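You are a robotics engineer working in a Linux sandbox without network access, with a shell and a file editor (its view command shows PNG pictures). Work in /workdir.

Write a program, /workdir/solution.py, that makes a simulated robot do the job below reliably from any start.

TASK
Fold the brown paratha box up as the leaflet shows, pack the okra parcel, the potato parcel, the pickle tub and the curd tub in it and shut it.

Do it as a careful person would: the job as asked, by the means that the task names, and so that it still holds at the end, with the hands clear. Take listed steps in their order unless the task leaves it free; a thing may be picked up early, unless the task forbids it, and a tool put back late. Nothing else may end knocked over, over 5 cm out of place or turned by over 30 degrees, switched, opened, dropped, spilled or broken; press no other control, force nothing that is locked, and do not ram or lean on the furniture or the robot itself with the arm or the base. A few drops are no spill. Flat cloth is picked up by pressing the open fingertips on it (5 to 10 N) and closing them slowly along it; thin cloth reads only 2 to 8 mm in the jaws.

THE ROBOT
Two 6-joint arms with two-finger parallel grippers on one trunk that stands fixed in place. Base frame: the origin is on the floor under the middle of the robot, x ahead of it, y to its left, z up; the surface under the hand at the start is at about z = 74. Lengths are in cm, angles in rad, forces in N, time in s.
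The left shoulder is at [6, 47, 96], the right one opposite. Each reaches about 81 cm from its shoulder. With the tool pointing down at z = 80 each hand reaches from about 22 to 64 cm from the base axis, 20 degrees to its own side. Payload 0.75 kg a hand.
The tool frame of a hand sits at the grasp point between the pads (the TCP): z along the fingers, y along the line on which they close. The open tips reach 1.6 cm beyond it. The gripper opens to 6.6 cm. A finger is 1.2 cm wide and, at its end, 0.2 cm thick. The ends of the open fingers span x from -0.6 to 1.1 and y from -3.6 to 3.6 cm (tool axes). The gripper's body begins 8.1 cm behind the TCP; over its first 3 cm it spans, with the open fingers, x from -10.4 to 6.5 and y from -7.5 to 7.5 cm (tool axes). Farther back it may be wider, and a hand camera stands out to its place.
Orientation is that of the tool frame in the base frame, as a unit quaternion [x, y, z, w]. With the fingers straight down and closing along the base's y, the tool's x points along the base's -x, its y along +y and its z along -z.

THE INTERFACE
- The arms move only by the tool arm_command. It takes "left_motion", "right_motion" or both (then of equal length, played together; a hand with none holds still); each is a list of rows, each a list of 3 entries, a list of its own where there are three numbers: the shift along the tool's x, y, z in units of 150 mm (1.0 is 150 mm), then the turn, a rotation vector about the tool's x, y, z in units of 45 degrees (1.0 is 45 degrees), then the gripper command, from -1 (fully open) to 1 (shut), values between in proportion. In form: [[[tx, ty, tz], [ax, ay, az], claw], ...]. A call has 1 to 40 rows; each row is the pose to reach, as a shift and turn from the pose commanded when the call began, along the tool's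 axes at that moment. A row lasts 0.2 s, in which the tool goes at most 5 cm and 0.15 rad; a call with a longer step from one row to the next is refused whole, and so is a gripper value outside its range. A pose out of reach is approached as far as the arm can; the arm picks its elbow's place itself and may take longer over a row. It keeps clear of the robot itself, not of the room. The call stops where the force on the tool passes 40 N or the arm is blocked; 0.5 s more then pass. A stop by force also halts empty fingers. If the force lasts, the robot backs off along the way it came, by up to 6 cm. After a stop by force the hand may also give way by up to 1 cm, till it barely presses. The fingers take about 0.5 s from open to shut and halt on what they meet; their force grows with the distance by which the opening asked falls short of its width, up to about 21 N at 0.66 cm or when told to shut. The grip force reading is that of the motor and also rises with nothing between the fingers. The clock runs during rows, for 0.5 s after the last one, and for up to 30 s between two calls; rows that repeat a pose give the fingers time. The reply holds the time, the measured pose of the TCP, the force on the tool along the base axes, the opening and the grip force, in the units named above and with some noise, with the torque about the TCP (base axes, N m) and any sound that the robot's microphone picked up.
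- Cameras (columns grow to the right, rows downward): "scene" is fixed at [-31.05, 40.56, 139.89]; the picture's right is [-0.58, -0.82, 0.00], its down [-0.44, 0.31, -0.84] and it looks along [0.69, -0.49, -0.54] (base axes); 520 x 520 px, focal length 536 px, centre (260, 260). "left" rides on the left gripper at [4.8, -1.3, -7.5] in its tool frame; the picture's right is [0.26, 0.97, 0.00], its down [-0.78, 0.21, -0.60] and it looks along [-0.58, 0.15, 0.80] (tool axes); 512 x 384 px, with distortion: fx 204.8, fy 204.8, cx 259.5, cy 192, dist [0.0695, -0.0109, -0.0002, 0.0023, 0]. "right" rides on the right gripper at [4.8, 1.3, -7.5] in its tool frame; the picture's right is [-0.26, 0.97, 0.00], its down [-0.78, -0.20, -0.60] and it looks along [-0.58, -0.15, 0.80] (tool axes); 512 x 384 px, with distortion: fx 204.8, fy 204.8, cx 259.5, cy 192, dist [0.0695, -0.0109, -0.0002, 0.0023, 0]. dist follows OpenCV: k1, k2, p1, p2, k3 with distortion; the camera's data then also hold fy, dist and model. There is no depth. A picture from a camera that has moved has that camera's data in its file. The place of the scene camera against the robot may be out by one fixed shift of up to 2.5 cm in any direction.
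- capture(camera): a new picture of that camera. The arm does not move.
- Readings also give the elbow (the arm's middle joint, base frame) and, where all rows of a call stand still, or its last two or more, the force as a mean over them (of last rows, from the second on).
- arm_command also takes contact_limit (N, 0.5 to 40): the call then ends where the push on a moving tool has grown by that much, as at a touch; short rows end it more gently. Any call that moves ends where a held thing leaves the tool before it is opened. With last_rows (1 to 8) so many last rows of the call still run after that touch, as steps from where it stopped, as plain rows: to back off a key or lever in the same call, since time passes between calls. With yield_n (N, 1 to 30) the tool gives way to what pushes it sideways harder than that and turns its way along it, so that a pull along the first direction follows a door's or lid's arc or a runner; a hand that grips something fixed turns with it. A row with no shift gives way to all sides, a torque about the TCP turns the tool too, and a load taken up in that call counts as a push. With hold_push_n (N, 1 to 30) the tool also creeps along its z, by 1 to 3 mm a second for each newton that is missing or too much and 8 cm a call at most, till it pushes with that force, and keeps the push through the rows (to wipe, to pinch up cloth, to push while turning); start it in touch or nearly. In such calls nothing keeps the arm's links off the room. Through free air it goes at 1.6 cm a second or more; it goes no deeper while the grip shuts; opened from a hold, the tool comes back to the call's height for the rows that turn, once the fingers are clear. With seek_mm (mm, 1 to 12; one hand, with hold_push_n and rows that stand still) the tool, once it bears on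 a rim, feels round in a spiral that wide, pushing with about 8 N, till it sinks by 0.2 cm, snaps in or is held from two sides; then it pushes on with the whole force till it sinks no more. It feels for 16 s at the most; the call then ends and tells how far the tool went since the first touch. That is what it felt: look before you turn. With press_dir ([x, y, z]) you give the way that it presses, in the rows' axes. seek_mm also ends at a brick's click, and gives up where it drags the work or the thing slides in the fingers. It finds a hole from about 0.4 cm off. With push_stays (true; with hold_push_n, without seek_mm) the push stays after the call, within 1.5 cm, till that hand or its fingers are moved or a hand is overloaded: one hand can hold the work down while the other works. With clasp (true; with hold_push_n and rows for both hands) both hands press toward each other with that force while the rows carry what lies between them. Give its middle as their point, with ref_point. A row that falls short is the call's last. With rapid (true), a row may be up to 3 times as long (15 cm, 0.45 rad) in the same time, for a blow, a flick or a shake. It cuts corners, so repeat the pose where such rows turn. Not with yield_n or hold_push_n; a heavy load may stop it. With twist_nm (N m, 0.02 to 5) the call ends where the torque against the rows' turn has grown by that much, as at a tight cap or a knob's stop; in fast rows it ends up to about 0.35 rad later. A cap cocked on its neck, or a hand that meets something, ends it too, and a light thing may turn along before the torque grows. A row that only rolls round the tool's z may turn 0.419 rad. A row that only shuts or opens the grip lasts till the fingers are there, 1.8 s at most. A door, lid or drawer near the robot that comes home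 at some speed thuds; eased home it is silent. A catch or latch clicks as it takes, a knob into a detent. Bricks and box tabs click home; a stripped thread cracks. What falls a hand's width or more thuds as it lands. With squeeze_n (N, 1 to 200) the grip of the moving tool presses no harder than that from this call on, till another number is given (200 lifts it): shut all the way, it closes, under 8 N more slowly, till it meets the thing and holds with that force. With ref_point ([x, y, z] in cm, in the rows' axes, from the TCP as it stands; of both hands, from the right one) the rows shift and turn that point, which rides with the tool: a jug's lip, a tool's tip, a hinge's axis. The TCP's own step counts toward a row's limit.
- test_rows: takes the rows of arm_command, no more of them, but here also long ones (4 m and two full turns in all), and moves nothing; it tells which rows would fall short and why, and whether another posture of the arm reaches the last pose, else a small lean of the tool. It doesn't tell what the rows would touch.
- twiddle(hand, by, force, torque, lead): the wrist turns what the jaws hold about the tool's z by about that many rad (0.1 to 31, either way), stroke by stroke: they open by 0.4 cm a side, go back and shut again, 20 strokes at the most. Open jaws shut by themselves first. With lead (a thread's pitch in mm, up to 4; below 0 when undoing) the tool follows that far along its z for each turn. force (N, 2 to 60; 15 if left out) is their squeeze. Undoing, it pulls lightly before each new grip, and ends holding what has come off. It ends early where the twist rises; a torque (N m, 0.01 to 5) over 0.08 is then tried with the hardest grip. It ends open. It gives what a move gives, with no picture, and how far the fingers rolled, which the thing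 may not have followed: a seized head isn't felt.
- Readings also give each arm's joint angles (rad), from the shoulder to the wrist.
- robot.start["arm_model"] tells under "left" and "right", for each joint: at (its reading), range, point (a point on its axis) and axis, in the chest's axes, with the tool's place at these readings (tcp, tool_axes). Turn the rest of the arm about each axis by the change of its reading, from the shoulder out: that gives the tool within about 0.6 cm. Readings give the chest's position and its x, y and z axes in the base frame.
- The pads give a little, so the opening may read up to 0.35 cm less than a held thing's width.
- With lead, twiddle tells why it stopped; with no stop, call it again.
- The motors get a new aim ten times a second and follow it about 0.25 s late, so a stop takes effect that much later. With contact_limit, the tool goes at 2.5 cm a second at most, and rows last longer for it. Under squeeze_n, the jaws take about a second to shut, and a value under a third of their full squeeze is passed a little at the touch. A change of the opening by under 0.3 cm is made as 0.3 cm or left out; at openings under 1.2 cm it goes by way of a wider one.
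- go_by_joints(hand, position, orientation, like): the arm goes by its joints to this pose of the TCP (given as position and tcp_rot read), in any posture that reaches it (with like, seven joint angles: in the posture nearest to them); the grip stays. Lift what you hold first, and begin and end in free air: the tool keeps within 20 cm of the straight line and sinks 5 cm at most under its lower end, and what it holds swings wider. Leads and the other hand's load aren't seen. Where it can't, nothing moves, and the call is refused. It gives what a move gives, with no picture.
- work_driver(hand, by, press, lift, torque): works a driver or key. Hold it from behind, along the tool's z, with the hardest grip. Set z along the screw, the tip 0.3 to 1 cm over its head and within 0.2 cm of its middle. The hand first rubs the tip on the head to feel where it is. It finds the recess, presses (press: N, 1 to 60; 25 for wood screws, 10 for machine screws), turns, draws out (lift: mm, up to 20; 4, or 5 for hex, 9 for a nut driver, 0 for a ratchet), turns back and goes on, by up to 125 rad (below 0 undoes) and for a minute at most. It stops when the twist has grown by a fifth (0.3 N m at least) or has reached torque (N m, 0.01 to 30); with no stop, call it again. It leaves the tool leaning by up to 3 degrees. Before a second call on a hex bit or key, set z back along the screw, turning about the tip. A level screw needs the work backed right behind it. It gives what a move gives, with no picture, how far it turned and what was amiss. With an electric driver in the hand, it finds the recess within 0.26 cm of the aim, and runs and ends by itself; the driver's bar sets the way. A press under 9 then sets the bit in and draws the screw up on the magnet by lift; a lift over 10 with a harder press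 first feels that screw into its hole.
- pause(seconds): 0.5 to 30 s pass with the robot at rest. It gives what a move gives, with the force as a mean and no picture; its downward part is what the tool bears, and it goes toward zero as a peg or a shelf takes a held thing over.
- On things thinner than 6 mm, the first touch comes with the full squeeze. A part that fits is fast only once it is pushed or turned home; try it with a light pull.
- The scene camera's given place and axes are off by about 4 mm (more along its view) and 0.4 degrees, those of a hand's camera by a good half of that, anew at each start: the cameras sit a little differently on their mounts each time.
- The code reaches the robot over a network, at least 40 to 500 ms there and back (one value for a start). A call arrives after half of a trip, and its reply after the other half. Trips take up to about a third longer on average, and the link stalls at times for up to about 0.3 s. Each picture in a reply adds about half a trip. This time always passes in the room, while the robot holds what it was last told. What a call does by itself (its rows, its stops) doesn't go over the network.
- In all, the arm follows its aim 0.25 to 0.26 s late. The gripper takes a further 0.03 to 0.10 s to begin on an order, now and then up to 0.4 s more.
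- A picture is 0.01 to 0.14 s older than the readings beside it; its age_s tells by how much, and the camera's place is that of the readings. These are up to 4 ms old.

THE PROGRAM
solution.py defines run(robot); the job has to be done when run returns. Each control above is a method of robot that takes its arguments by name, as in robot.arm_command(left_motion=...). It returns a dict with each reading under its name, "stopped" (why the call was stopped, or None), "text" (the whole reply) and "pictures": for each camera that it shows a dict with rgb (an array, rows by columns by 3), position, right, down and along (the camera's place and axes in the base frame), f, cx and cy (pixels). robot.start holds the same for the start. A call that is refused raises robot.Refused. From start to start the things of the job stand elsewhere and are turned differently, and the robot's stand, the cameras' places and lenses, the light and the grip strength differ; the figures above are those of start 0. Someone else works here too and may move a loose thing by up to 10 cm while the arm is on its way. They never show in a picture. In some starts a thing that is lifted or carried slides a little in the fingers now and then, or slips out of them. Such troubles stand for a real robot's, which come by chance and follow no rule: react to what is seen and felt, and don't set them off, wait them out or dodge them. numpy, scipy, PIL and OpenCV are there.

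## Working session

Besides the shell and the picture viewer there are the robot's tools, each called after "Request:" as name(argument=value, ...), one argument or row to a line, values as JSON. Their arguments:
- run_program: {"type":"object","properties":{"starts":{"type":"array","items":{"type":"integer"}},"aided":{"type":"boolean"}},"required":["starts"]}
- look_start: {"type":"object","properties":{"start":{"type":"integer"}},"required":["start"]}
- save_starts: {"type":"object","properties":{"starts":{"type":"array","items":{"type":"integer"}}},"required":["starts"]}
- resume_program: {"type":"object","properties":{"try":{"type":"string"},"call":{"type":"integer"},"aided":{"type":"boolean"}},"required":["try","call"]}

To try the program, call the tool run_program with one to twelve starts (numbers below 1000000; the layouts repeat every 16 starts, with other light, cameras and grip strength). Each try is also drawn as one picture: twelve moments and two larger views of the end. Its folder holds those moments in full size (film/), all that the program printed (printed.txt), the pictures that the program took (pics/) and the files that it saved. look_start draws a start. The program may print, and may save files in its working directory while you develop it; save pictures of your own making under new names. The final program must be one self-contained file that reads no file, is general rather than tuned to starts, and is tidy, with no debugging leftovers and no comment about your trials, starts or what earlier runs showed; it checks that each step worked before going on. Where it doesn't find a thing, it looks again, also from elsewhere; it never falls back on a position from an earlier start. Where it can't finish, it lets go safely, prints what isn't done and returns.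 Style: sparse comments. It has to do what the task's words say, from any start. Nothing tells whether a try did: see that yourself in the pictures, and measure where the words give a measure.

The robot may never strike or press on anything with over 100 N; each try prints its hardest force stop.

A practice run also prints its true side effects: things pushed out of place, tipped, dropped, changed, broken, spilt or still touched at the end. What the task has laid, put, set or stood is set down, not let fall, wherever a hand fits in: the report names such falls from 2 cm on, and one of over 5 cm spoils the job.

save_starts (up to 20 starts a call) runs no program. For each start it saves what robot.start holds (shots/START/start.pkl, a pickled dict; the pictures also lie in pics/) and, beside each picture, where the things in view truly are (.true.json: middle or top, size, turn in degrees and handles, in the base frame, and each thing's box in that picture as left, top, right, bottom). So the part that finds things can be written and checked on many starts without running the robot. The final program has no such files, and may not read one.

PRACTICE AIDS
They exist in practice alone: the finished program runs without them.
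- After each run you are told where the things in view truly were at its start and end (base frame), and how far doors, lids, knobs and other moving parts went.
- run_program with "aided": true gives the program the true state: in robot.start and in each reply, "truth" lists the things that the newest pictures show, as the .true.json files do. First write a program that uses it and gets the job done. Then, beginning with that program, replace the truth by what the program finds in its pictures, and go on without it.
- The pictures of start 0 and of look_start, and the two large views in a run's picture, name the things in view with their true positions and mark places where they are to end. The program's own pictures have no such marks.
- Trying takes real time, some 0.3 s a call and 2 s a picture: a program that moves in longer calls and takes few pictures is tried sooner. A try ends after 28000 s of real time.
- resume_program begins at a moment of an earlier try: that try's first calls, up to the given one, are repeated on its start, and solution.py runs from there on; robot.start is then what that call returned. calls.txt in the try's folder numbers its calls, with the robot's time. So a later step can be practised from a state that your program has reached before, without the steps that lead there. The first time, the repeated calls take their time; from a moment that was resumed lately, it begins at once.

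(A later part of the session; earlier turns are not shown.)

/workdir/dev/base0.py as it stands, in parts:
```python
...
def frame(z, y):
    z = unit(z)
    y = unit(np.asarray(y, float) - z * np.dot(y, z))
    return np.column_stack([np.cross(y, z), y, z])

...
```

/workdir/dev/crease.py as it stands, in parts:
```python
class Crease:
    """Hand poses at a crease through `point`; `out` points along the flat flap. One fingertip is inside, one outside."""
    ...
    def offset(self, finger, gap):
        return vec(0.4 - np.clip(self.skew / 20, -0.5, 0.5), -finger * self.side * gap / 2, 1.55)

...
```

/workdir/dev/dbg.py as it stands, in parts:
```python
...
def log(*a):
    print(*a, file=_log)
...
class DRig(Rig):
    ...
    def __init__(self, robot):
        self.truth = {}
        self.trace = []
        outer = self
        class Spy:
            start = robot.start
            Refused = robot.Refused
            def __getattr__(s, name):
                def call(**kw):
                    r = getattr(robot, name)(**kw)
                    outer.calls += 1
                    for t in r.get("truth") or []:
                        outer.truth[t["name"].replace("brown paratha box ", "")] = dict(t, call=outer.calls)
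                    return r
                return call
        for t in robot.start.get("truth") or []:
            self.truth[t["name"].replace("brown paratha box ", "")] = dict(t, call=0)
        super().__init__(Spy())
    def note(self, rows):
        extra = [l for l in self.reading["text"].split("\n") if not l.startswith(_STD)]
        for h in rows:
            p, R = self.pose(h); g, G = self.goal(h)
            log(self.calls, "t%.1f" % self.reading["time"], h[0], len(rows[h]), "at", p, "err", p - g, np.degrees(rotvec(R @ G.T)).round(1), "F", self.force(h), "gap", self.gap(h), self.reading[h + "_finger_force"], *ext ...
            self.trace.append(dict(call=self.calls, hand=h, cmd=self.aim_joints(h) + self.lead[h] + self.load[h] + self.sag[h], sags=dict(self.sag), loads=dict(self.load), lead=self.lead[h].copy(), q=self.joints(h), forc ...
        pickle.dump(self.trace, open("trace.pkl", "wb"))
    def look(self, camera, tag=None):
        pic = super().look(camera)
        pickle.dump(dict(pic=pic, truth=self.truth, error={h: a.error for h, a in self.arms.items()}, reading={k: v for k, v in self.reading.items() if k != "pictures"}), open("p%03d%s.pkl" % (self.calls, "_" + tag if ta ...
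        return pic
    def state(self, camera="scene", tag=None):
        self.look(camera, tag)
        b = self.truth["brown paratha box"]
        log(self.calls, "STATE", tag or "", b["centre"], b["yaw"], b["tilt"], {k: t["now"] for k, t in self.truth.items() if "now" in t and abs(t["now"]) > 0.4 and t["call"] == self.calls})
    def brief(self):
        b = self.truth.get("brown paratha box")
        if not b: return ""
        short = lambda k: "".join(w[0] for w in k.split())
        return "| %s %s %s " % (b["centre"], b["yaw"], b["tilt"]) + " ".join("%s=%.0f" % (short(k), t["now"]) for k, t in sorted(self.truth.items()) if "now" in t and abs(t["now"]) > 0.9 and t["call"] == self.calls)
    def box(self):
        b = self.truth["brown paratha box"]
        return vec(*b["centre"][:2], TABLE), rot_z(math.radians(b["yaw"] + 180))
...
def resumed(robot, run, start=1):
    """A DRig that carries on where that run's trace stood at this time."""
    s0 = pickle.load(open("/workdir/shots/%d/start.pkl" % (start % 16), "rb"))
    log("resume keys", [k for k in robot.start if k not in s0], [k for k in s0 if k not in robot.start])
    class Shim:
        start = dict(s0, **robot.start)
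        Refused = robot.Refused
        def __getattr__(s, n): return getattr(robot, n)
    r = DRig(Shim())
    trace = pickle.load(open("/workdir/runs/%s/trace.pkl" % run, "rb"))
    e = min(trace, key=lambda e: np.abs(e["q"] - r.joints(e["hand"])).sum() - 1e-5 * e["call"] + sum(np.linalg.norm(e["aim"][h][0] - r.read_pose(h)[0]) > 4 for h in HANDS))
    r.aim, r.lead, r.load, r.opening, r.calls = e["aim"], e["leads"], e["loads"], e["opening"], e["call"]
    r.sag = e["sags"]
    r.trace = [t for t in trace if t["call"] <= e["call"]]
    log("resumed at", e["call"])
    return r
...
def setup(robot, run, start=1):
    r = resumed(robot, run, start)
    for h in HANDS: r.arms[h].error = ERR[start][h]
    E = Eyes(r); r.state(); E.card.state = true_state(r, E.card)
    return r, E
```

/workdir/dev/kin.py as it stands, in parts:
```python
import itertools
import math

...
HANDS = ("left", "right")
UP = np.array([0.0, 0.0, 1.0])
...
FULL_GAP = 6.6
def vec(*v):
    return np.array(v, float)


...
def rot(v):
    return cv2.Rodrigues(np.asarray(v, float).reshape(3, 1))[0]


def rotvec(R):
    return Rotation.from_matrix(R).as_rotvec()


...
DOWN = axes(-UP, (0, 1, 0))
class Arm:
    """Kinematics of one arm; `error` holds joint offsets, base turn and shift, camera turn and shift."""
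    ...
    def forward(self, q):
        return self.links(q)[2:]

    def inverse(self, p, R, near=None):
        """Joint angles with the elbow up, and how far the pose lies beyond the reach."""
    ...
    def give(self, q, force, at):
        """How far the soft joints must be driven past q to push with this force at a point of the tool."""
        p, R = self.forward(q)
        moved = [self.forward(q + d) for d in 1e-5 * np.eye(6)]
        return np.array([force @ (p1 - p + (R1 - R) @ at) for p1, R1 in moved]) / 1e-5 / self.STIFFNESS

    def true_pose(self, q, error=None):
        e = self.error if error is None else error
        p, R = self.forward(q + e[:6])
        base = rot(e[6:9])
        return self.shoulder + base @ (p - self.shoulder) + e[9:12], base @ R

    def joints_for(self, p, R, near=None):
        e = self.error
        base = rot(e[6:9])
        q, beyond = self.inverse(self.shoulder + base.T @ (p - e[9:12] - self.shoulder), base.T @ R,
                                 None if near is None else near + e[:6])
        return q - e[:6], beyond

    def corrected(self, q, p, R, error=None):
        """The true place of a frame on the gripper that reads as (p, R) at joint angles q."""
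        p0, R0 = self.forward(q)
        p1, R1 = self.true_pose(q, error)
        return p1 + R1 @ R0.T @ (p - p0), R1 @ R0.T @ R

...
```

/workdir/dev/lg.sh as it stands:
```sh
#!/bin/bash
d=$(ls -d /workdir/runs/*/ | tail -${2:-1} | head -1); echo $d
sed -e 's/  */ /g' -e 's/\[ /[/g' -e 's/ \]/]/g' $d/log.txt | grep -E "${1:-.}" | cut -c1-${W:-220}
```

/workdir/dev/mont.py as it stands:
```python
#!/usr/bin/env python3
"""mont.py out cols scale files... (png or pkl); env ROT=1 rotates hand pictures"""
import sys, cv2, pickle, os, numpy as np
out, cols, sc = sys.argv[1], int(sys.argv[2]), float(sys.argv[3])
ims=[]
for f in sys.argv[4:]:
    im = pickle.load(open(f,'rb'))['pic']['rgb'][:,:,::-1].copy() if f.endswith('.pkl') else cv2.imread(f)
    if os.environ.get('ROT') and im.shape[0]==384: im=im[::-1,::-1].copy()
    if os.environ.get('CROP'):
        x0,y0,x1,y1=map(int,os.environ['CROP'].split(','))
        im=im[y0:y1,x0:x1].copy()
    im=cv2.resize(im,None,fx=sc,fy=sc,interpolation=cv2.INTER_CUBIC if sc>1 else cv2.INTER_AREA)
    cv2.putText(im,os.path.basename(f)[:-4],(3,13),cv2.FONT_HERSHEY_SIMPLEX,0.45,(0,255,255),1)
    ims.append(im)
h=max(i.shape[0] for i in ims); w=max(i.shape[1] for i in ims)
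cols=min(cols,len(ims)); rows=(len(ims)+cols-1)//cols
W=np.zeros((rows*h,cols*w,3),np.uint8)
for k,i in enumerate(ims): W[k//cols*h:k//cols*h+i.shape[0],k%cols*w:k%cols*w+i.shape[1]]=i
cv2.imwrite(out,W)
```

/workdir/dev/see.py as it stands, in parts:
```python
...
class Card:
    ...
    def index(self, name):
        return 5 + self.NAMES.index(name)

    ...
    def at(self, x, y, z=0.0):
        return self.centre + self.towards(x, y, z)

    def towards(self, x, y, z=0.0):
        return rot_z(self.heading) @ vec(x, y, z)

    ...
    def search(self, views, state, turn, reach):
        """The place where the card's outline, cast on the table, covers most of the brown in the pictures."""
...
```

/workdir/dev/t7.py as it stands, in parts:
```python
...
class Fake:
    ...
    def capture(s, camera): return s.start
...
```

View /workdir/v/m.png

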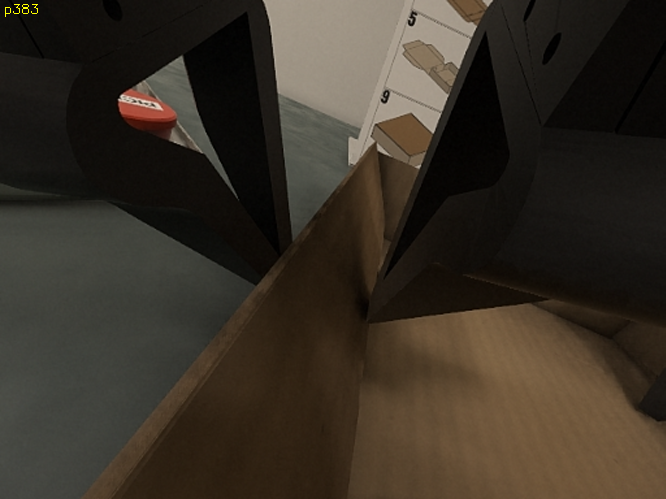

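```bash
cd /workdir/dev; grep -m1 "held thing" ../runs/045_start1/log.txt | cut -c130-420; cat > rig.py <<'EOF'


class Trouble(Exception):
    """A step of the job did not work."""


class Rig:
    """Moves the hands along paths given as true poses in the base frame."""

    FRICTION = np.array([0.004, 0.010, 0.009, 0.006, 0.009, 0.007])
    LEVER = np.array([45.0, 45.0, 35.0, 15.0, 25.0, 8.0])
    BODY = np.array([(x, y, z) for x, y in ((-10.4, 0), (6.5, 0), (2.5, 7.5), (2.5, -7.5), (-2.5, 7.5), (-2.5, -7.5))
                     for z in (-8.1, -12)])

    def __init__(self, robot):
        self.robot = robot
        self.reading = robot.start
        self.arms = {hand: Arm(hand, robot.start) for hand in HANDS}
        self.opening = {hand: self.gap(hand) for hand in HANDS}
        self.aim, self.target, self.lead, self.load, self.sag = {}, {}, {}, {}, {}
        for hand in HANDS:
            self.give_up(hand)

    def give_up(self, hand):
        """The robot has dropped its aim and holds the hand where it is."""
        self.aim[hand], self.target[hand] = self.read_pose(hand), self.joints(hand)
        self.lead[hand], self.load[hand], self.sag[hand] = np.zeros((3, 6))

    def joints(self, hand):
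        return np.array(self.reading[hand + "_joint angles"])[Arm.USED]

    def read_pose(self, hand):
        return np.array(self.reading[hand + "_position"]), self.arms[hand].forward(self.joints(hand))[1]

    def pose(self, hand):
        return self.arms[hand].corrected(self.joints(hand), *self.read_pose(hand))

    def goal(self, hand):
        return self.arms[hand].true_pose(self.target[hand])

    def gap(self, hand):
        return self.reading[hand + "_finger_gap"]

    def force(self, hand):
        return np.array(self.reading[hand + "_ft_force"])

    def look(self, camera):
        picture = dict(self.robot.capture(camera=camera)["pictures"][camera])
        picture["camera"] = camera
        if camera in HANDS:
            picture["joints"], picture["gap"] = self.joints(camera), self.gap(camera)
        return picture

    def rows(self, hand, ways, step, turn, push=None, at=(0.4, 0, 1.55)):
        """Joint angles, openings and loads, row by row, through (position, orientation[, opening]) waypoints."""
        arm, q, gap, load = self.arms[hand], self.target[hand], self.opening[hand], self.load[hand]
        p, R = self.goal(hand)
        out = []
        for number, way in enumerate(ways):
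            p1, R1 = np.asarray(way[0], float), way[1]
            gap1 = way[2] if len(way) > 2 else gap
            w = rotvec(R.T @ R1)
            n = max(1, math.ceil(max(np.linalg.norm(p1 - p) / step, np.linalg.norm(w) / turn) - 1e-6))
            for k in range(1, n + 1):
                q = arm.joints_for(p + (p1 - p) * k / n, R @ rot(w * k / n), q)[0]
                wanted = np.zeros(6) if push is None else arm.give(q, push, np.asarray(at, float))
                load = load + (wanted - load) / (1 if number else n - k + 1)
                out.append((q, gap + (gap1 - gap) * k / n, load))
            p, R, gap = p1, R1, gap1
        return out

    def play(self, hand, rows, carrying=False, **options):
        """Sends rows, led a little to make up for the joints' friction; tells if they all ran."""
        arm = self.arms[hand]
        while rows:
            (p0, R0), motion, passed = self.aim[hand], [], []
            p, R = p0, R0
            for number, (q, gap, load) in enumerate(rows):
                lead = np.clip(self.lead[hand] + 2 * (q - self.target[hand]), -self.FRICTION, self.FRICTION)
                p1, R1 = arm.forward(q + load + lead + self.sag[hand])
                w = rotvec(R.T @ R1)
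                n = 1 + int(max(np.linalg.norm(p1 - p) / 4.9, np.linalg.norm(w) / 0.145))
                if len(motion) + n > 40:
                    break
                claw = 1.0 if gap <= 0 else float(np.clip((3.3 - gap) / 3.39, -1, 1))
                for s in np.arange(1, n + 1) / n:
                    motion.append([(R0.T @ (p + s * (p1 - p) - p0) / 15).tolist(),
                                   (rotvec(R0.T @ R @ rot(s * w)) * 4 / math.pi).tolist(), claw])
                    passed.append(number + 1)
                p, R = self.aim[hand] = p1, R1
                self.target[hand], self.opening[hand], self.load[hand], self.lead[hand] = q, gap, load, lead
            self.reading = self.robot.arm_command(**{hand + "_motion": motion}, **options)
            self.note(hand, len(motion))
            let_go = re.search(r"stopped in row (\d+).*held thing left", self.reading["text"])
            if let_go and not carrying:
                self.aim[hand] = self.read_pose(hand)
                rows = rows[passed[int(let_go[1]) - 1] - 1:]
            elif self.reading["stopped"] or hand + " hand out of reach" in self.reading["text"]:
                self.give_up(hand)
                return False
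            else:
                rows = rows[passed[-1]:]
        return True

    def note(self, hand, rows):
        pass

    def move(self, hand, *ways, step=3.5, turn=0.09, push=None, at=(0.4, 0, 1.55), **options):
        return self.play(hand, self.rows(hand, ways, step, turn, push, at), **options)

    def grip(self, hand, gap, **options):
        return self.play(hand, [(self.target[hand], gap, self.load[hand])] * 3, **options)

    def go(self, hand, *ways, within=0.15, **options):
        """A move through free air that works off what friction and sag leave between the hand and its target."""
        if not self.move(hand, *ways, **options):
            return False
        for _ in range(3):
            p, R = self.pose(hand)
            if np.linalg.norm(p - ways[-1][0]) + 8 * np.linalg.norm(rotvec(R.T @ ways[-1][1])) < 2 * within:
                break
            lack = self.target[hand] - self.joints(hand)
            lack = np.clip(lack, -0.03, 0.03) * (np.abs(lack) > 0.4 * within / self.LEVER)
            self.lead[hand] = np.where(lack * self.lead[hand] < 0, 0.5 * np.sign(lack) * self.FRICTION, self.lead[hand])
            self.sag[hand] = self.sag[hand] + lack
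            self.play(hand, [(self.target[hand], self.opening[hand], self.load[hand])])
        return True

    def posture(self, hand, p, R):
        """The joint angles for a pose, or None where the arm cannot take it."""
        arm = self.arms[hand]
        q, beyond = arm.joints_for(np.asarray(p, float), R)
        read, turned = arm.forward(q)
        inside = (q > arm.range[:, 0] + 0.1).all() and (q < arm.range[:, 1] - 0.1).all()
        return q if beyond < -0.8 and inside and (read + self.BODY @ turned.T)[:, 0].min() > 17.5 else None

    def travel(self, hand, p, R, gap=FULL_GAP):
        """Goes through free air by the joints, which keeps the wrist from winding up."""
        arm, q0 = self.arms[hand], self.target[hand]
        q1 = arm.joints_for(np.asarray(p, float), R)[0]
        poses = [arm.forward(q0 + s * (q1 - q0)) for s in np.linspace(0, 1, 21)]
        n = math.ceil(20 * max(max(np.linalg.norm(b[0] - a[0]) / 4.2, np.linalg.norm(rotvec(a[1].T @ b[1])) / 0.12)
                               for a, b in zip(poses, poses[1:])) + 1e-6)
        return self.play(hand, [(q0 + k / n * (q1 - q0), gap, np.zeros(6)) for k in range(1, n + 1)])

    def park(self, hand):
        return self.travel(hand, (30, 38 if hand == "left" else -52, 102), DOWN)
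EOF
sed -i 's/^import math$/import math\nimport re/' kin.py
python3 - <<'EOF'
s=open('dbg.py').read()
a=s.index('    def note(self, rows):'); b=s.index('    def look(')
s=s[:a]+'''    def note(self, h, n):
        extra = [l for l in self.reading["text"].split("\\n") if not l.startswith(_STD)]
        p, R = self.pose(h); g, G = self.goal(h)
        log(self.calls, "t%.1f" % self.reading["time"], h[0], n, "at", p, "err", p - g, np.degrees(rotvec(R @ G.T)).round(1), "F", self.force(h), "gap", self.gap(h), self.reading[h + "_finger_force"], *extra, self.brief())
        self.trace.append(dict(call=self.calls, hand=h, sags=dict(self.sag), loads=dict(self.load), q=self.joints(h), force=self.force(h), torque=np.array(self.reading[h + "_torque"]), aim=dict(self.aim), leads=dict(self.lead), opening=dict(self.opening), target=dict(self.target),
            errors={k: a.error for k, a in self.arms.items()}, truth=dict(self.truth), extra=self.extra()))
        if self.calls % 1 == 0:
            with open("trace.pkl", "ab") as f: pickle.dump(self.trace[-1], f)
    def extra(self): return None
'''+s[b:]
s=s.replace('''    trace = pickle.load(open("/workdir/runs/%s/trace.pkl" % run, "rb"))
''','''    trace = []
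    with open("/workdir/runs/%s/trace.pkl" % run, "rb") as f:
        while True:
            try: e = pickle.load(f)
            except EOFError: break
            trace += e if isinstance(e, list) else [e]
''')
s=s.replace('''    r.trace = [t for t in trace if t["call"] <= e["call"]]
''','''    r.target = e.get("target") or {h: r.arms[h].inverse(*r.aim[h], r.joints(h))[0] - r.lead[h] - r.load[h] - r.sag[h] for h in HANDS}
    r.truth = dict(e.get("truth", {}), **r.truth)
    for h, err in e.get("errors", {}).items(): r.arms[h].error = err
    r.last = e
    with open("trace.pkl", "ab") as f: pickle.dump(e, f)
''')
open('dbg.py','w').write(s)
EOF
./mk.sh kin.py rig.py see.py eyes.py crease.py fold.py dbg.py e23.py
```

```text
left hand): the held thing left the tool; the commanded pose is now the measured one | [29.0, -20.8, 74.1] 171.0 0 fw=90 iw=126 lbe=75 lfe=90 ls=87 rbe=78 rfe=90 rs=87 wt=22
```

Request:
resume_program(
  try="042_start1",
  call=375,
  aided=true,
)

```text
start 1: the program ran to its end; ended at 583 s after 29 calls; force stops 0; side effects: order box is still touched; order box right side is still touched; picture: runs/046_start1/film.png
truly, at the start (base frame, cm): brown paratha box middle [32.5, -30.1, 74.1], turned -174.0 degrees; okra parcel middle [46.1, 9.1, 75.6], turned 133.0 degrees; brown paratha box inside top [32.5, -30.2, 74.2], turned -174.0 degrees; potato parcel middle [41.4, 14.1, 75.6], turned 135.0 degrees; pickle tub middle [37.4, 0.5, 75.8], turned 134.0 degrees; curd tub middle [32.4, 5.7, 75.8], turned 134.0 degrees; brown paratha box left side middle [44.7, -28.9, 74.1], turned to 0.0 degrees (shut 90.0, open 0.0); brown paratha box front wall middle [31.2, -17.6, 74.1], turned to -0.0 degrees (shut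 90.0, open 0.0); brown paratha box left front ear middle [43.3, -16.3, 74.1], turned to -0.0 degrees (shut 90.0, open 0.0); brown paratha box wall top middle [30.9, -14.8, 74.1], turned to -0.0 degrees (shut 90.0, open 0.0); brown paratha box inner wall middle [30.6, -12.0, 74.1], turned to -0.0 degrees (shut 90.0, open 0.0); brown paratha box back wall middle [33.8, -42.6, 74.1], turned to -0.0 degrees (shut 90.0, open 0.0); brown paratha box right side middle [20.4, -31.4, 74.1], turned to 0.0 degrees (shut 90.0, open 0.0); brown paratha box left back ear middle [45.9, -41.3, 74.1], turned to 0.0 degrees (shut 90.0, open 0.0); order tray middle [40.3, 8.3, 74.6], turned 134.0 degrees; leaflet middle [65.2, -33.4, 87.3], turned -88.0 degrees
truly, at the end (base frame, cm): brown paratha box middle [29.0, -20.8, 74.1], turned 171.0 degrees; okra parcel middle [46.1, 9.2, 75.6], turned 133.0 degrees; brown paratha box inside top [29.0, -20.9, 74.2], turned 171.0 degrees; potato parcel middle [41.5, 14.2, 75.6], turned 135.0 degrees; pickle tub middle [37.4, 0.6, 75.8], turned 134.0 degrees; curd tub middle [32.4, 5.8, 75.8], turned 134.0 degrees; brown paratha box back wall middle [27.1, -33.2, 74.1], turned to 0.0 degrees (shut 90.0, open 0.0); brown paratha box left back ear middle [34.6, -32.3, 77.0], turned to 73.7 degrees (shut 90.0, open 0.0); brown paratha box right back ear middle [20.4, -29.8, 77.0], turned to 78.0 degrees (shut 90.0, open 0.0); brown paratha box left side middle [38.8, -22.3, 76.7], turned to 83.0 degrees (shut 90.0, open 0.0); brown paratha box right side middle [19.3, -19.3, 76.7], turned to 83.8 degrees (shut 90.0, open 0.0); brown paratha box lid middle [25.2, -45.2, 74.1], turned to -0.0 degrees (shut 90.0, open 0.0); brown paratha box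 inner wall middle [30.7, -9.7, 79.4], turned to 86.2 degrees (shut 90.0, open 0.0); brown paratha box front wall middle [30.8, -9.2, 76.0], turned to 48.0 degrees (shut 90.0, open 0.0); brown paratha box left lid wing middle [36.4, -47.4, 74.1], turned to 0.3 degrees (shut 90.0, open 0.0); brown paratha box right front ear middle [23.6, -9.7, 77.0], turned to 82.2 degrees (shut 90.0, open 0.0)
truly, parts that move: brown paratha box left side turns from 90 (shut) to 0 (open) degrees: 0 at the start, 0 to 88.1 on the way, 83 at the end; brown paratha box front wall turns from 90 (shut) to 0 (open) degrees: -0 at the start, -0 to 90.5 on the way, 48 at the end; brown paratha box left front ear turns from 90 (shut) to 0 (open) degrees: -0 at the start, -0 to 96 on the way, 81.6 at the end; brown paratha box wall top turns from 90 (shut) to 0 (open) degrees: -0 at the start, -0.1 to 54 on the way, 24 at the end; brown paratha box inner wall turns from 90 (shut) to 0 (open) degrees: -0 at the start, -0 to 128.9 on the way, 86.2 at the end; brown paratha box back wall turns from 90 (shut) to 0 (open) degrees: -0 at the start, -0 to 0.2 on the way, 0 at the end; brown paratha box right side turns from 90 (shut) to 0 (open) degrees: 0 at the start, 0 to 88.1 on the way, 83.8 at the end; brown paratha box left back ear turns from 90 (shut) to 0 (open) degrees: 0 at the start, 0 to 75.4 on the way, 73.7 at the end
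```

```bash
cd /workdir; W=260 dev/lg.sh '^T|SEE|STATE|stopp|reach|click' | tail -12; d=$(ls -d runs/*/ | tail -1); ROT=1 python3 dev/mont.py v/m.png 3 1.3 $(ls $d/p*.pkl | tail -1); tail -1 $d/calls.txt
```

```text
T 381 [-3.13 2.5] [0.07 1.29] L-21 g 3.42 4.7 a,t,b [90, 9, 126] ears [90, 90, 86, 86] [-3 10 6] off 0.0 171.0 
382 t568.5 l 3 at [29.2 -11.62 77.04] err [0.16 0.35 -0.38] [1.3 0.1 0.] F [-0.9 4.2 0.5] gap 2.88 1.1 stopped in row 3 (left hand): the held thing left the tool; the commanded pose is now the measured one | [29.0, -20.8, 74.1] 171.0 0 fw=90 iw=127 lbe=75 lfe=
T 383 [-2.71 1.64] [0.04 0.91] L-15 g 2.85 2.4 a,t,b [90, 19, 129] ears [90, 90, 87, 87] [1 1 4] off 0.0 171.0 
384 t571.3 l 3 at [29.11 -11.33 76.74] err [0.02 0.38 -0.41] [1. 0.2 0.1] F [0.8 -2.7 -0.4] gap 1.73 3.1 stopped in row 3 (left hand): the held thing left the tool; the commanded pose is now the measured one | [29.0, -20.9, 74.1] 171.0 0 fw=90 iw=128 lbe=75 lf
T 385 [-1.65 1.12] [0.09 0.84] L-9 g 1.76 3.8 a,t,b [90, 36, 127] ears [90, 90, 88, 88] [1 1 5] off 0.1 171.0 
386 t574.0 l 3 at [29.09 -11.13 76.64] err [-0.05 0.22 -0.41] [1. 0.1 -0.4] F [0.5 1.2 0.3] gap 0.99 3.3 stopped in row 3 (left hand): the held thing left the tool; the commanded pose is now the measured one | [29.1, -20.9, 74.1] 171.0 0 fw=90 iw=127 lbe=75 lf
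T 387 [-0.93 0.89] [0.03 0.82] L-5 g 0.96 2.6 a,t,b [90, 48, 126] ears [90, 90, 88, 88] [0 -3 4] off 0.1 171.0 
T 388 [-0.56 0.85] [0.08 0.81] L-3 g 0.64 4.3 a,t,b [90, 53, 126] ears [90, 90, 88, 88] [0 2 2] off 0.1 171.0 
T 389 [-0.51 0.84] [0.03 0.81] L-3 g 0.54 33.2 a,t,b [90, 54, 126] ears [90, 90, 88, 88] [0 2 2] off 0.1 171.0 
T 390 [-1.76 0.91] [1.27 0.74] L-3 g 3.04 0.0 a,t,b [90, 40, 123] ears [90, 90, 88, 88] [-1 0 2] off 0.1 171.0 
T 391 [-1.5 7.65] [1.5 7.13] L-10 g 3.04 0.1 a,t,b [49, 24, 87] ears [82, 82, 84, 84] [2 -8 -2] off 0.0 171.0 
393 STATE [29.0, -20.8, 74.1] 171.0 0 {'left back ear': 73.7, 'right back ear': 78.0, 'left side': 83.0, 'right side': 83.8, 'inner wall': 86.2, 'left front ear': 81.6, 'front wall': 48.0}
404 582.6 s capture
```

View /workdir/v/m.png

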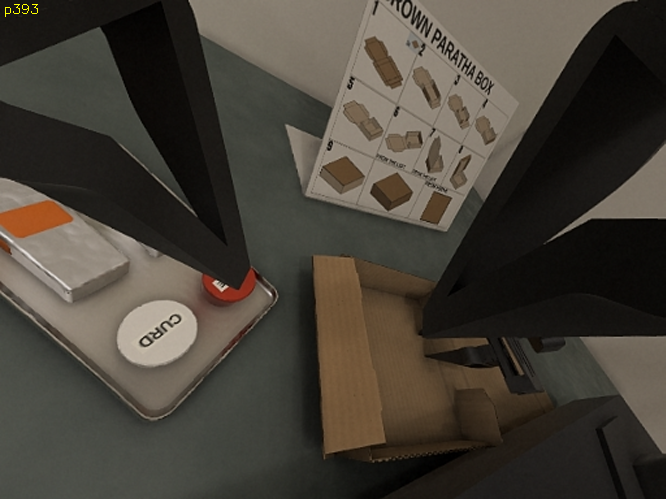

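```bash
cd /workdir/dev; sed -n '/^39[89]/p;/^40[01]/p' ../runs/046_start1/calls.txt; cat > e24.py <<'EOF'
def run(robot):
    r, E = setup(robot, "046_start1"); card = E.card; h = "left"
    Crease.note = front_note
    k = Crease(r, h, card.at(-1.5, 9.95), card.towards(0, 1), -1, skew=-25); k.local = vec(-1.5, 9.95, 0)
    k.note()
    p, R = r.goal(h); p = r.pose(h)[0]
    for f in (8, 14, 20):
        r.move(h, (p, R), (p, R), push=-f * UP); k.note()
    g = "right"
    p, R = r.goal(g)
    r.move(g, (p + 9 * UP, R))
    top = Crease(r, g, card.at(7.5, 9.7), card.towards(0, 1), -1, skew=30); top.local = vec(7.5, 9.95, 0)
    log(r.posture(g, *top.pose(0, 0, 5.5, 0, 0)[:2]))
    r.go(g, top.pose(0, -12, 10, 0, 0), top.pose(0, 0, 8, 0, 0), top.pose(0, 0, 6.2, 0, 0)); top.note()
    for f in (3, 10, 17, 24, 30):
        r.move(g, *[top.pose(0, 0, 5.45, 0, 0)] * 2, push=-f * UP); top.note()
    r.move(g, top.pose(0, 0, 8, 0, 0)); top.note()
    r.grip(h, 3); k.note()
    r.state("left")
EOF
./mk.sh kin.py rig.py see.py eyes.py crease.py fold.py dbg.py e24.py
```

```text
398 574.8 s arm_command
399 576.3 s arm_command
400 577.8 s arm_command
401 579.2 s arm_command
```

Request:
resume_program(
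  try="046_start1",
  call=400,
  aided=true,
)

```text
start 1: the program ran to its end; ended at 598 s after 16 calls; force stops 0; side effects: order box is still touched; order box inner is still touched; picture: runs/047_start1/film.png
truly, at the start (base frame, cm): brown paratha box middle [32.5, -30.1, 74.1], turned -174.0 degrees; okra parcel middle [46.1, 9.1, 75.6], turned 133.0 degrees; brown paratha box inside top [32.5, -30.2, 74.2], turned -174.0 degrees; potato parcel middle [41.4, 14.1, 75.6], turned 135.0 degrees; pickle tub middle [37.4, 0.5, 75.8], turned 134.0 degrees; curd tub middle [32.4, 5.7, 75.8], turned 134.0 degrees; brown paratha box left side middle [44.7, -28.9, 74.1], turned to 0.0 degrees (shut 90.0, open 0.0); brown paratha box front wall middle [31.2, -17.6, 74.1], turned to -0.0 degrees (shut 90.0, open 0.0); brown paratha box left front ear middle [43.3, -16.3, 74.1], turned to -0.0 degrees (shut 90.0, open 0.0); brown paratha box wall top middle [30.9, -14.8, 74.1], turned to -0.0 degrees (shut 90.0, open 0.0); brown paratha box inner wall middle [30.6, -12.0, 74.1], turned to -0.0 degrees (shut 90.0, open 0.0); brown paratha box back wall middle [33.8, -42.6, 74.1], turned to -0.0 degrees (shut 90.0, open 0.0); brown paratha box right side middle [20.4, -31.4, 74.1], turned to 0.0 degrees (shut 90.0, open 0.0); brown paratha box left back ear middle [45.9, -41.3, 74.1], turned to 0.0 degrees (shut 90.0, open 0.0); order tray middle [40.3, 8.3, 74.6], turned 134.0 degrees; leaflet middle [65.2, -33.4, 87.3], turned -88.0 degrees
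truly, at the end (base frame, cm): brown paratha box middle [29.0, -20.5, 74.1], turned 171.0 degrees; okra parcel middle [46.1, 9.2, 75.6], turned 133.0 degrees; brown paratha box inside top [29.0, -20.6, 74.2], turned 171.0 degrees; pickle tub middle [37.4, 0.6, 75.8], turned 134.0 degrees; curd tub middle [32.4, 5.8, 75.8], turned 134.0 degrees; brown paratha box front wall middle [30.5, -10.6, 76.7], turned to 89.9 degrees (shut 90.0, open 0.0); brown paratha box inner wall middle [30.3, -11.4, 77.1], turned to 121.8 degrees (shut 90.0, open 0.0); brown paratha box wall top middle [30.4, -10.8, 79.5], turned to 47.1 degrees (shut 90.0, open 0.0); brown paratha box right front ear middle [23.7, -9.8, 76.8], turned to 89.6 degrees (shut 90.0, open 0.0); brown paratha box left side middle [38.6, -21.9, 76.7], turned to 88.2 degrees (shut 90.0, open 0.0); brown paratha box right side middle [19.4, -19.0, 76.7], turned to 88.2 degrees (shut 90.0, open 0.0); brown paratha box left back ear middle [34.4, -31.9, 76.8], turned to 73.9 degrees (shut 90.0, open 0.0); brown paratha box right back ear middle [20.6, -29.6, 76.8], turned to 78.0 degrees (shut 90.0, open 0.0); order tray middle [40.3, 8.4, 74.6], turned 134.0 degrees; brown paratha box back wall middle [27.1, -32.9, 74.1], turned to 0.0 degrees (shut 90.0, open 0.0); leaflet middle [65.2, -33.4, 87.3], turned -88.0 degrees
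truly, parts that move: brown paratha box left side turns from 90 (shut) to 0 (open) degrees: 0 at the start, 0 to 88.3 on the way, 88.2 at the end; brown paratha box front wall turns from 90 (shut) to 0 (open) degrees: -0 at the start, -0 to 90.5 on the way, 89.9 at the end; brown paratha box left front ear turns from 90 (shut) to 0 (open) degrees: -0 at the start, -0 to 96 on the way, 89.9 at the end; brown paratha box wall top turns from 90 (shut) to 0 (open) degrees: -0 at the start, -0.1 to 57.7 on the way, 47.1 at the end; brown paratha box inner wall turns from 90 (shut) to 0 (open) degrees: -0 at the start, -0 to 128.9 on the way, 121.8 at the end; brown paratha box back wall turns from 90 (shut) to 0 (open) degrees: -0 at the start, -3.9 to 0.2 on the way, 0 at the end; brown paratha box right side turns from 90 (shut) to 0 (open) degrees: 0 at the start, 0 to 88.3 on the way, 88.2 at the end; brown paratha box left back ear turns from 90 (shut) to 0 (open) degrees: 0 at the start, 0 to 75.4 on the way, 73.9 at the end
```

```bash
cd /workdir; W=330 dev/lg.sh '^T|SEE|STATE|stopp|reach|click|^\[' | tail -22; d=$(ls -d runs/*/ | tail -1); tail -1 $d/calls.txt
```

```text
/workdir/runs/047_start1/
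390 STATE [29.0, -20.9, 74.1] 171.0 0 {'left back ear': 75.2, 'right back ear': 78.0, 'left side': 88.1, 'right side': 88.1, 'inner wall': 125.5, 'front wall': 90.5, 'wall top': 54.0, 'right front ear': 89.9}
T 390 [-0.5 0.87] [0.04 0.84] L-3 g 0.54 32.9 a,t,b [90, 54, 126] ears [90, 90, 88, 88] [0 0 2] off 0.0 171.0 
T 391 [-0.51 0.87] [0.03 0.84] L-4 g 0.54 32.6 a,t,b [90, 54, 125] ears [90, 90, 88, 88] [1 -7 12] off 0.0 171.0 
T 392 [-0.52 0.86] [0.02 0.82] L-4 g 0.54 32.8 a,t,b [90, 54, 125] ears [90, 90, 88, 88] [2 -1 18] off 0.0 171.0 
T 393 [-0.51 0.86] [0.03 0.82] L-4 g 0.54 33.5 a,t,b [90, 54, 125] ears [90, 90, 88, 88] [0 1 24] off 0.0 171.0 
[0.71 0.86 1.16 0.26 1.49 0.82]
T 397 [-0.28 6.33] [-0.28 6.33] L0 g 0.0 26.0 a,t,b [90, 56, 124] ears [90, 90, 88, 88] [2 1 1] off -0.3 171.0 3
T 398 [-0.48 5.1] [-0.48 5.1] L-0 g 0.0 25.9 a,t,b [90, 56, 124] ears [90, 90, 88, 88] [1 1 2] off -0.3 171.0 3
T 399 [-0.74 4.62] [-0.74 4.62] L-1 g 0.0 26.0 a,t,b [90, 56, 123] ears [90, 90, 88, 88] [-2 -3 6] off -0.3 171.0 3
T 400 [-0.97 4.23] [-0.97 4.23] L-1 g 0.0 25.7 a,t,b [90, 57, 123] ears [90, 90, 88, 88] [0 -2 12] off -0.3 171.0 4
T 401 [-1.49 3.33] [-1.49 3.33] L-2 g 0.0 26.0 a,t,b [90, 58, 122] ears [90, 90, 88, 88] [-2 -3 12] off -0.3 171.0 4
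T 402 [-1.54 3.29] [-1.54 3.29] L-2 g 0.0 25.6 a,t,b [90, 58, 122] ears [90, 90, 88, 88] [-3 -5 19] off -0.3 171.0 3
T 403 [-0.51 7.6] [-0.51 7.6] L-1 g 0.0 25.4 a,t,b [90, 58, 122] ears [90, 90, 88, 88] [0 0 -2] off -0.3 171.0 3
T 404 [-1.4 -0.15] [1.53 -0.29] L-3 g 2.94 0.2 a,t,b [90, 47, 122] ears [90, 90, 88, 88] [-1 4 22] off -0.4 171.0 
405 STATE [29.0, -20.5, 74.1] 171.0 0 {'left back ear': 73.9, 'right back ear': 78.0, 'left side': 88.2, 'right side': 88.2, 'inner wall': 121.8, 'front wall': 89.9, 'wall top': 47.1, 'right front ear': 89.6}
416 597.9 s capture
```

```bash
cd /workdir; grep -E "iw=" runs/037_start1/log.txt | sed -e 's/.*F \(\[[^]]*\]\) gap \([0-9.]*\) \([0-9.]*\).*|/\1 \2 \3/' -e 's/l[bf]e=[0-9]* //g; s/r[bf]e=[0-9]* //g; s/[lr]s=[0-9]*//g; s/\[3.*\] -*[0-9.]* / /' | tr -s ' ' | awk '{printf "%s ; ", $0}' | cut -c1-2500; echo; grep -h "wall top" runs/037_start1/printed.txt | head -2; W=200 dev/lg.sh '^T' 2 | head -22 | cut -d' ' -f2,7-14
```

```text
[ 3.4 7.3 24.7] 6.08 7.9 0 iw=7 wt=7 ; [ 0.1 2.5 26.8] 5.98 10.1 0 iw=13 wt=13 ; [ 1.9 6.7 14.7] 5.47 7.0 0 iw=25 wt=12 ; [-1.4 1.1 27.1] 5.12 5.0 0 iw=38 wt=8 ; [-0.1 2.1 25.8] 5.06 7.5 0 iw=46 wt=6 ; [ 0.1 -1.1 -3.6] 6.46 0.2 0 iw=20  ; [-0.5 -0.1 -3. ] 6.46 0.1 0 iw=20  ; [0.1 0.8 2.4] 6.46 0.1 0 iw=20  ; [-2. -2.3 2. ] 6.46 0.0 0 iw=20  ; [ 1.6 2.9 -3.1] 6.46 0.0 0 iw=20  ; [ 1.7 1.8 -3. ] 6.46 0.1 0 iw=20  ; [ 3.2 5.4 -2.3] 6.46 0.2 0 iw=20  ; [1.2 2.1 0.4] 6.46 0.2 0 iw=19  ; [-0.1 1.1 6.8] 6.46 0.1 0 iw=18  ; [ 0.6 2.9 17.5] 6.46 0.0 0 iw=18  ; [ 4.2 7. 21.3] 6.21 9.2 0 iw=30 wt=1 ; [ 2.1 3.9 25.6] 6.02 10.2 0 iw=41 wt=3 ; [ 0.6 5.7 15.2] 5.5 7.0 0 iw=51 wt=5 ; [-1.5 1.8 25.5] 5.12 5.3 0 iw=60 wt=6 ; [ 1.6 5.4 22. ] 4.77 5.9 0 iw=73 wt=3 ; [-0.9 -0.7 -3.9] 6.5 0.1 0 iw=34  ; [ 0.7 0.7 -2.5] 6.5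 0.1 0 iw=34  ; [ 0.5 -0.4 2.2] 6.5 0.1 0 iw=34  ; [-2.5 -2.5 1.5] 6.5 0.1 0 iw=34  ; [ 3. 3.2 -3.4] 6.5 0.5 0 iw=34  ; [ 3.1 4.5 -3.7] 6.5 0.4 0 fw=1 iw=34  ; [1.2 0.9 1.7] 6.5 0.5 0 iw=34  ; [-0.6 0.9 17.3] 6.5 0.0 0 iw=34  ; [ 4.3 5.1 20.2] 5.47 0.1 0 iw=52 wt=6 ; [ 1.9 4.3 23. ] 5.06 0.1 0 iw=63 wt=8 ; [-1.6 2.7 23.4] 5.02 0.1 0 iw=69 wt=10 ; [ 0.6 3.2 20.9] 4.54 0.0 0 iw=80 wt=11 ; [-0.1 1.3 28.9] 3.74 0.1 0 iw=96 wt=10 ; [ 0.4 2.6 23.7] 3.3 0.0 0 iw=107 wt=9 ; [-0.4 5.2 23.8] 2.18 0.1 0 iw=120 wt=10 ; [-0.1 4. 25.1] 1.22 0.0 0 iw=143 wt=8 ; [ 0.2 3.9 23.9] 0.86 20.6 0 iw=154 wt=5 ; [-1.1 3.1 28.7] 0.83 19.9 0 iw=155 wt=4 ; [ 0.6 -0.2 -4. ] 6.46 0.1 2 fw=-5 iw=86 wt=1 ; [ 0.2 0.1 -0.9] 6.46 0.1 0 fw=1 iw=86 wt=1 ; 

/workdir/runs/046_start1/
367 L-35 g 6.59 0.0 a,t,b [42, 0, 71]
368 L-34 g 6.59 0.1 a,t,b [67, 0, 71]
369 L-34 g 6.59 0.1 a,t,b [77, 0, 71]
370 L-34 g 6.59 0.1 a,t,b [82, 0, 71]
371 L-34 g 6.59 0.0 a,t,b [85, 0, 71]
372 L-34 g 6.59 0.0 a,t,b [85, 0, 71]
373 L-34 g 4.45 0.3 a,t,b [85, 0, 80]
374 L-32 g 4.48 1.0 a,t,b [84, 1, 85]
375 L-31 g 4.48 0.9 a,t,b [86, 1, 86]
376 L-30 g 4.51 1.3 a,t,b [88, 1, 87]
377 L-29 g 4.48 0.3 a,t,b [86, 2, 95]
378 L-28 g 4.48 1.3 a,t,b [88, 2, 97]
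379 L-26 g 4.48 0.2 a,t,b [88, 4, 111]
380 L-24 g 4.16 0.3 a,t,b [89, 4, 120]
381 L-21 g 3.42 4.7 a,t,b [90, 9, 126]
383 L-15 g 2.85 2.4 a,t,b [90, 19, 129]
385 L-9 g 1.76 3.8 a,t,b [90, 36, 127]
387 L-5 g 0.96 2.6 a,t,b [90, 48, 126]
388 L-3 g 0.64 4.3 a,t,b [90, 53, 126]
389 L-3 g 0.54 33.2 a,t,b [90, 54, 126]
390 L-3 g 3.04 0.0 a,t,b [90, 40, 123]
```

```bash
cd /workdir/dev; cat > e24.py <<'EOF'
def run(robot):
    r, E = setup(robot, "046_start1"); card = E.card; h = "left"
    Crease.note = front_note
    k = Crease(r, h, card.at(-1.5, 9.95), card.towards(0, 1), -1, skew=-25); k.local = vec(-1.5, 9.95, 0)
    k.note()
    r.move(h, *[k.pose(1, 0.1, 1.0, -1, 0.65, 0)] * 3, squeeze_n=7); k.note()
    g = "right"
    p, R = r.goal(g)
    r.move(g, (p + 9 * UP, R))
    top = Crease(r, g, card.at(7, 9.6), card.towards(1, 0), -1)
    def note():
        p, R = r.pose(g); c, B = r.box()
        log("T right tip", B.T @ (p + R @ top.offset(0, 0) - c), r.force(g)); k.note()
    log(r.posture(g, *top.pose(0, 0, 5.5, -30, 0)[:2]))
    r.go(g, top.pose(0, 0, 9, -30, 0), top.pose(0, 0, 6.4, -30, 0), within=0.08); note()
    for f in (3, 10, 17, 24, 30):
        r.move(g, *[top.pose(0, 0, 5.55, -30, 0)] * 2, push=-f * UP); note()
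    r.grip(h, 0, squeeze_n=200); note()
    r.move(g, top.pose(0, 0, 8, -30, 0)); note()
    r.grip(h, 3); k.note()
    r.state("left")
EOF
./mk.sh kin.py rig.py see.py eyes.py crease.py fold.py dbg.py e24.py
```

```text
(no output)
```

Request:
resume_program(
  try="046_start1",
  call=400,
  aided=true,
)

```text
start 1: the program ran to its end; ended at 595 s after 16 calls; force stops 0; side effects: order box front is still touched; order box inner is still touched; picture: runs/048_start1/film.png
truly, at the start (base frame, cm): brown paratha box middle [32.5, -30.1, 74.1], turned -174.0 degrees; okra parcel middle [46.1, 9.1, 75.6], turned 133.0 degrees; brown paratha box inside top [32.5, -30.2, 74.2], turned -174.0 degrees; potato parcel middle [41.4, 14.1, 75.6], turned 135.0 degrees; pickle tub middle [37.4, 0.5, 75.8], turned 134.0 degrees; curd tub middle [32.4, 5.7, 75.8], turned 134.0 degrees; brown paratha box left side middle [44.7, -28.9, 74.1], turned to 0.0 degrees (shut 90.0, open 0.0); brown paratha box front wall middle [31.2, -17.6, 74.1], turned to -0.0 degrees (shut 90.0, open 0.0); brown paratha box left front ear middle [43.3, -16.3, 74.1], turned to -0.0 degrees (shut 90.0, open 0.0); brown paratha box wall top middle [30.9, -14.8, 74.1], turned to -0.0 degrees (shut 90.0, open 0.0); brown paratha box inner wall middle [30.6, -12.0, 74.1], turned to -0.0 degrees (shut 90.0, open 0.0); brown paratha box back wall middle [33.8, -42.6, 74.1], turned to -0.0 degrees (shut 90.0, open 0.0); brown paratha box right side middle [20.4, -31.4, 74.1], turned to 0.0 degrees (shut 90.0, open 0.0); brown paratha box left back ear middle [45.9, -41.3, 74.1], turned to 0.0 degrees (shut 90.0, open 0.0); order tray middle [40.3, 8.3, 74.6], turned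 134.0 degrees; leaflet middle [65.2, -33.4, 87.3], turned -88.0 degrees
truly, at the end (base frame, cm): brown paratha box middle [28.9, -19.9, 74.1], turned 170.0 degrees; okra parcel middle [46.1, 9.2, 75.6], turned 133.0 degrees; brown paratha box inside top [28.9, -20.0, 74.2], turned 170.0 degrees; pickle tub middle [37.4, 0.6, 75.8], turned 134.0 degrees; curd tub middle [32.4, 5.8, 75.8], turned 134.0 degrees; brown paratha box inner wall middle [30.3, -11.6, 77.5], turned to 109.8 degrees (shut 90.0, open 0.0); brown paratha box front wall middle [30.6, -10.0, 76.7], turned to 88.7 degrees (shut 90.0, open 0.0); brown paratha box wall top middle [30.6, -10.1, 79.5], turned to 40.9 degrees (shut 90.0, open 0.0); brown paratha box left front ear middle [37.2, -11.4, 76.8], turned to 89.5 degrees (shut 90.0, open 0.0); brown paratha box left side middle [38.4, -21.5, 76.7], turned to 88.2 degrees (shut 90.0, open 0.0); brown paratha box right side middle [19.3, -18.3, 76.7], turned to 88.2 degrees (shut 90.0, open 0.0); brown paratha box right back ear middle [20.3, -28.9, 76.8], turned to 78.0 degrees (shut 90.0, open 0.0); brown paratha box left back ear middle [34.0, -31.4, 76.8], turned to 75.2 degrees (shut 90.0, open 0.0); brown paratha box back wall middle [26.8, -32.3, 74.1], turned to -0.0 degrees (shut 90.0, open 0.0); order tray middle [40.3, 8.4, 74.6], turned 134.0 degrees; leaflet middle [65.2, -33.4, 87.3], turned -88.0 degrees
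truly, parts that move: brown paratha box left side turns from 90 (shut) to 0 (open) degrees: 0 at the start, 0 to 88.4 on the way, 88.2 at the end; brown paratha box front wall turns from 90 (shut) to 0 (open) degrees: -0 at the start, -0 to 90.5 on the way, 88.7 at the end; brown paratha box left front ear turns from 90 (shut) to 0 (open) degrees: -0 at the start, -0 to 89.5 on the way, 89.5 at the end; brown paratha box wall top turns from 90 (shut) to 0 (open) degrees: -0 at the start, -0 to 62 on the way, 40.9 at the end; brown paratha box inner wall turns from 90 (shut) to 0 (open) degrees: -0 at the start, -0 to 125.5 on the way, 109.8 at the end; brown paratha box back wall turns from 90 (shut) to 0 (open) degrees: -0 at the start, -0 to 0.5 on the way, -0 at the end; brown paratha box right side turns from 90 (shut) to 0 (open) degrees: 0 at the start, 0 to 88.4 on the way, 88.2 at the end; brown paratha box left back ear turns from 90 (shut) to 0 (open) degrees: 0 at the start, 0 to 75.2 on the way, 75.2 at the end
```

```bash
cd /workdir; W=230 dev/lg.sh '^T|SEE|STATE|stopp|reach|click|^\[' | tail -26; d=$(ls -d runs/*/ | tail -1); tail -1 $d/calls.txt
```

```text
/workdir/runs/048_start1/
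390 STATE [29.0, -20.9, 74.1] 171.0 0 {'left back ear': 75.2, 'right back ear': 78.0, 'left side': 88.1, 'right side': 88.1, 'inner wall': 125.5, 'front wall': 90.5, 'wall top': 54.0, 'right lid wing': 1.0}
T 390 [-0.5 0.87] [0.04 0.84] L-3 g 0.54 32.9 a,t,b [90, 54, 126] ears [90, 90, 88, 88] [0 0 2] off 0.0 171.0 
T 391 [-0.49 0.97] [0.09 0.96] L-1 g 0.58 7.9 a,t,b [90, 54, 125] ears [90, 90, 88, 88] [-3 10 1] off 0.0 171.0 
[0.71 0.83 1.2 0.26 1.47 2.38]
T right tip [6.8 9.33 6.13] [5.6 5.3 -2.8]
T 396 [-0.52 1.02] [0.06 1.02] L-1 g 0.58 8.1 a,t,b [90, 54, 125] ears [90, 90, 88, 88] [-1 6 1] off 0.0 171.0 
T right tip [6.95 9.59 5.67] [-0.7 -1. 2.9]
T 397 [-0.44 1.02] [0.14 1.01] L-1 g 0.58 8.0 a,t,b [90, 55, 125] ears [90, 90, 88, 88] [-1 7 0] off 0.1 171.0 1
T right tip [7. 9.6 5.55] [2.3 1.1 10.7]
T 398 [-0.45 0.95] [0.13 0.94] L-1 g 0.58 7.7 a,t,b [90, 55, 125] ears [90, 90, 88, 88] [-1 5 -2] off 0.1 171.0 1
T right tip [6.96 9.5 5.53] [2.5 0.5 18.3]
T 399 [-0.53 0.84] [0.05 0.84] L-1 g 0.58 7.9 a,t,b [90, 55, 124] ears [90, 90, 88, 88] [-1 4 1] off 0.0 171.0 
T right tip [6.96 9.5 5.52] [-2. -1.7 26.2]
T 400 [-0.53 0.83] [0.05 0.83] L-1 g 0.58 7.7 a,t,b [90, 56, 124] ears [90, 90, 88, 88] [0 0 0] off 0.0 171.0 
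T right tip [6.95 9.5 5.5] [3.6 2.2 31.1]
T 401 [-0.53 0.83] [0.05 0.83] L-1 g 0.58 8.0 a,t,b [90, 59, 120] ears [90, 90, 88, 88] [0 1 0] off 0.0 171.0 
T right tip [6.95 9.49 5.49] [4. 1.5 32.1]
T 402 [-0.49 0.83] [0.02 0.82] L-1 g 0.51 32.5 a,t,b [90, 62, 118] ears [90, 90, 88, 88] [-2 4 0] off 0.0 171.0 
T right tip [7.03 9.65 8.14] [1. -0.2 -2.3]
T 403 [-0.42 0.82] [0.09 0.82] L-1 g 0.51 33.1 a,t,b [90, 62, 118] ears [90, 90, 88, 88] [-3 5 2] off 0.1 170.0 
T 404 [-2.81 0.82] [0.2 0.8] L-1 g 3.01 0.1 a,t,b [89, 41, 110] ears [90, 90, 88, 88] [-2 6 1] off -1.0 170.0 
405 STATE [28.9, -19.9, 74.1] 170.0 0 {'left back ear': 75.2, 'right back ear': 78.0, 'left side': 88.2, 'right side': 88.2, 'inner wall': 109.8, 'front wall': 88.7, 'wall top': 40.9}
416 595.0 s capture
```

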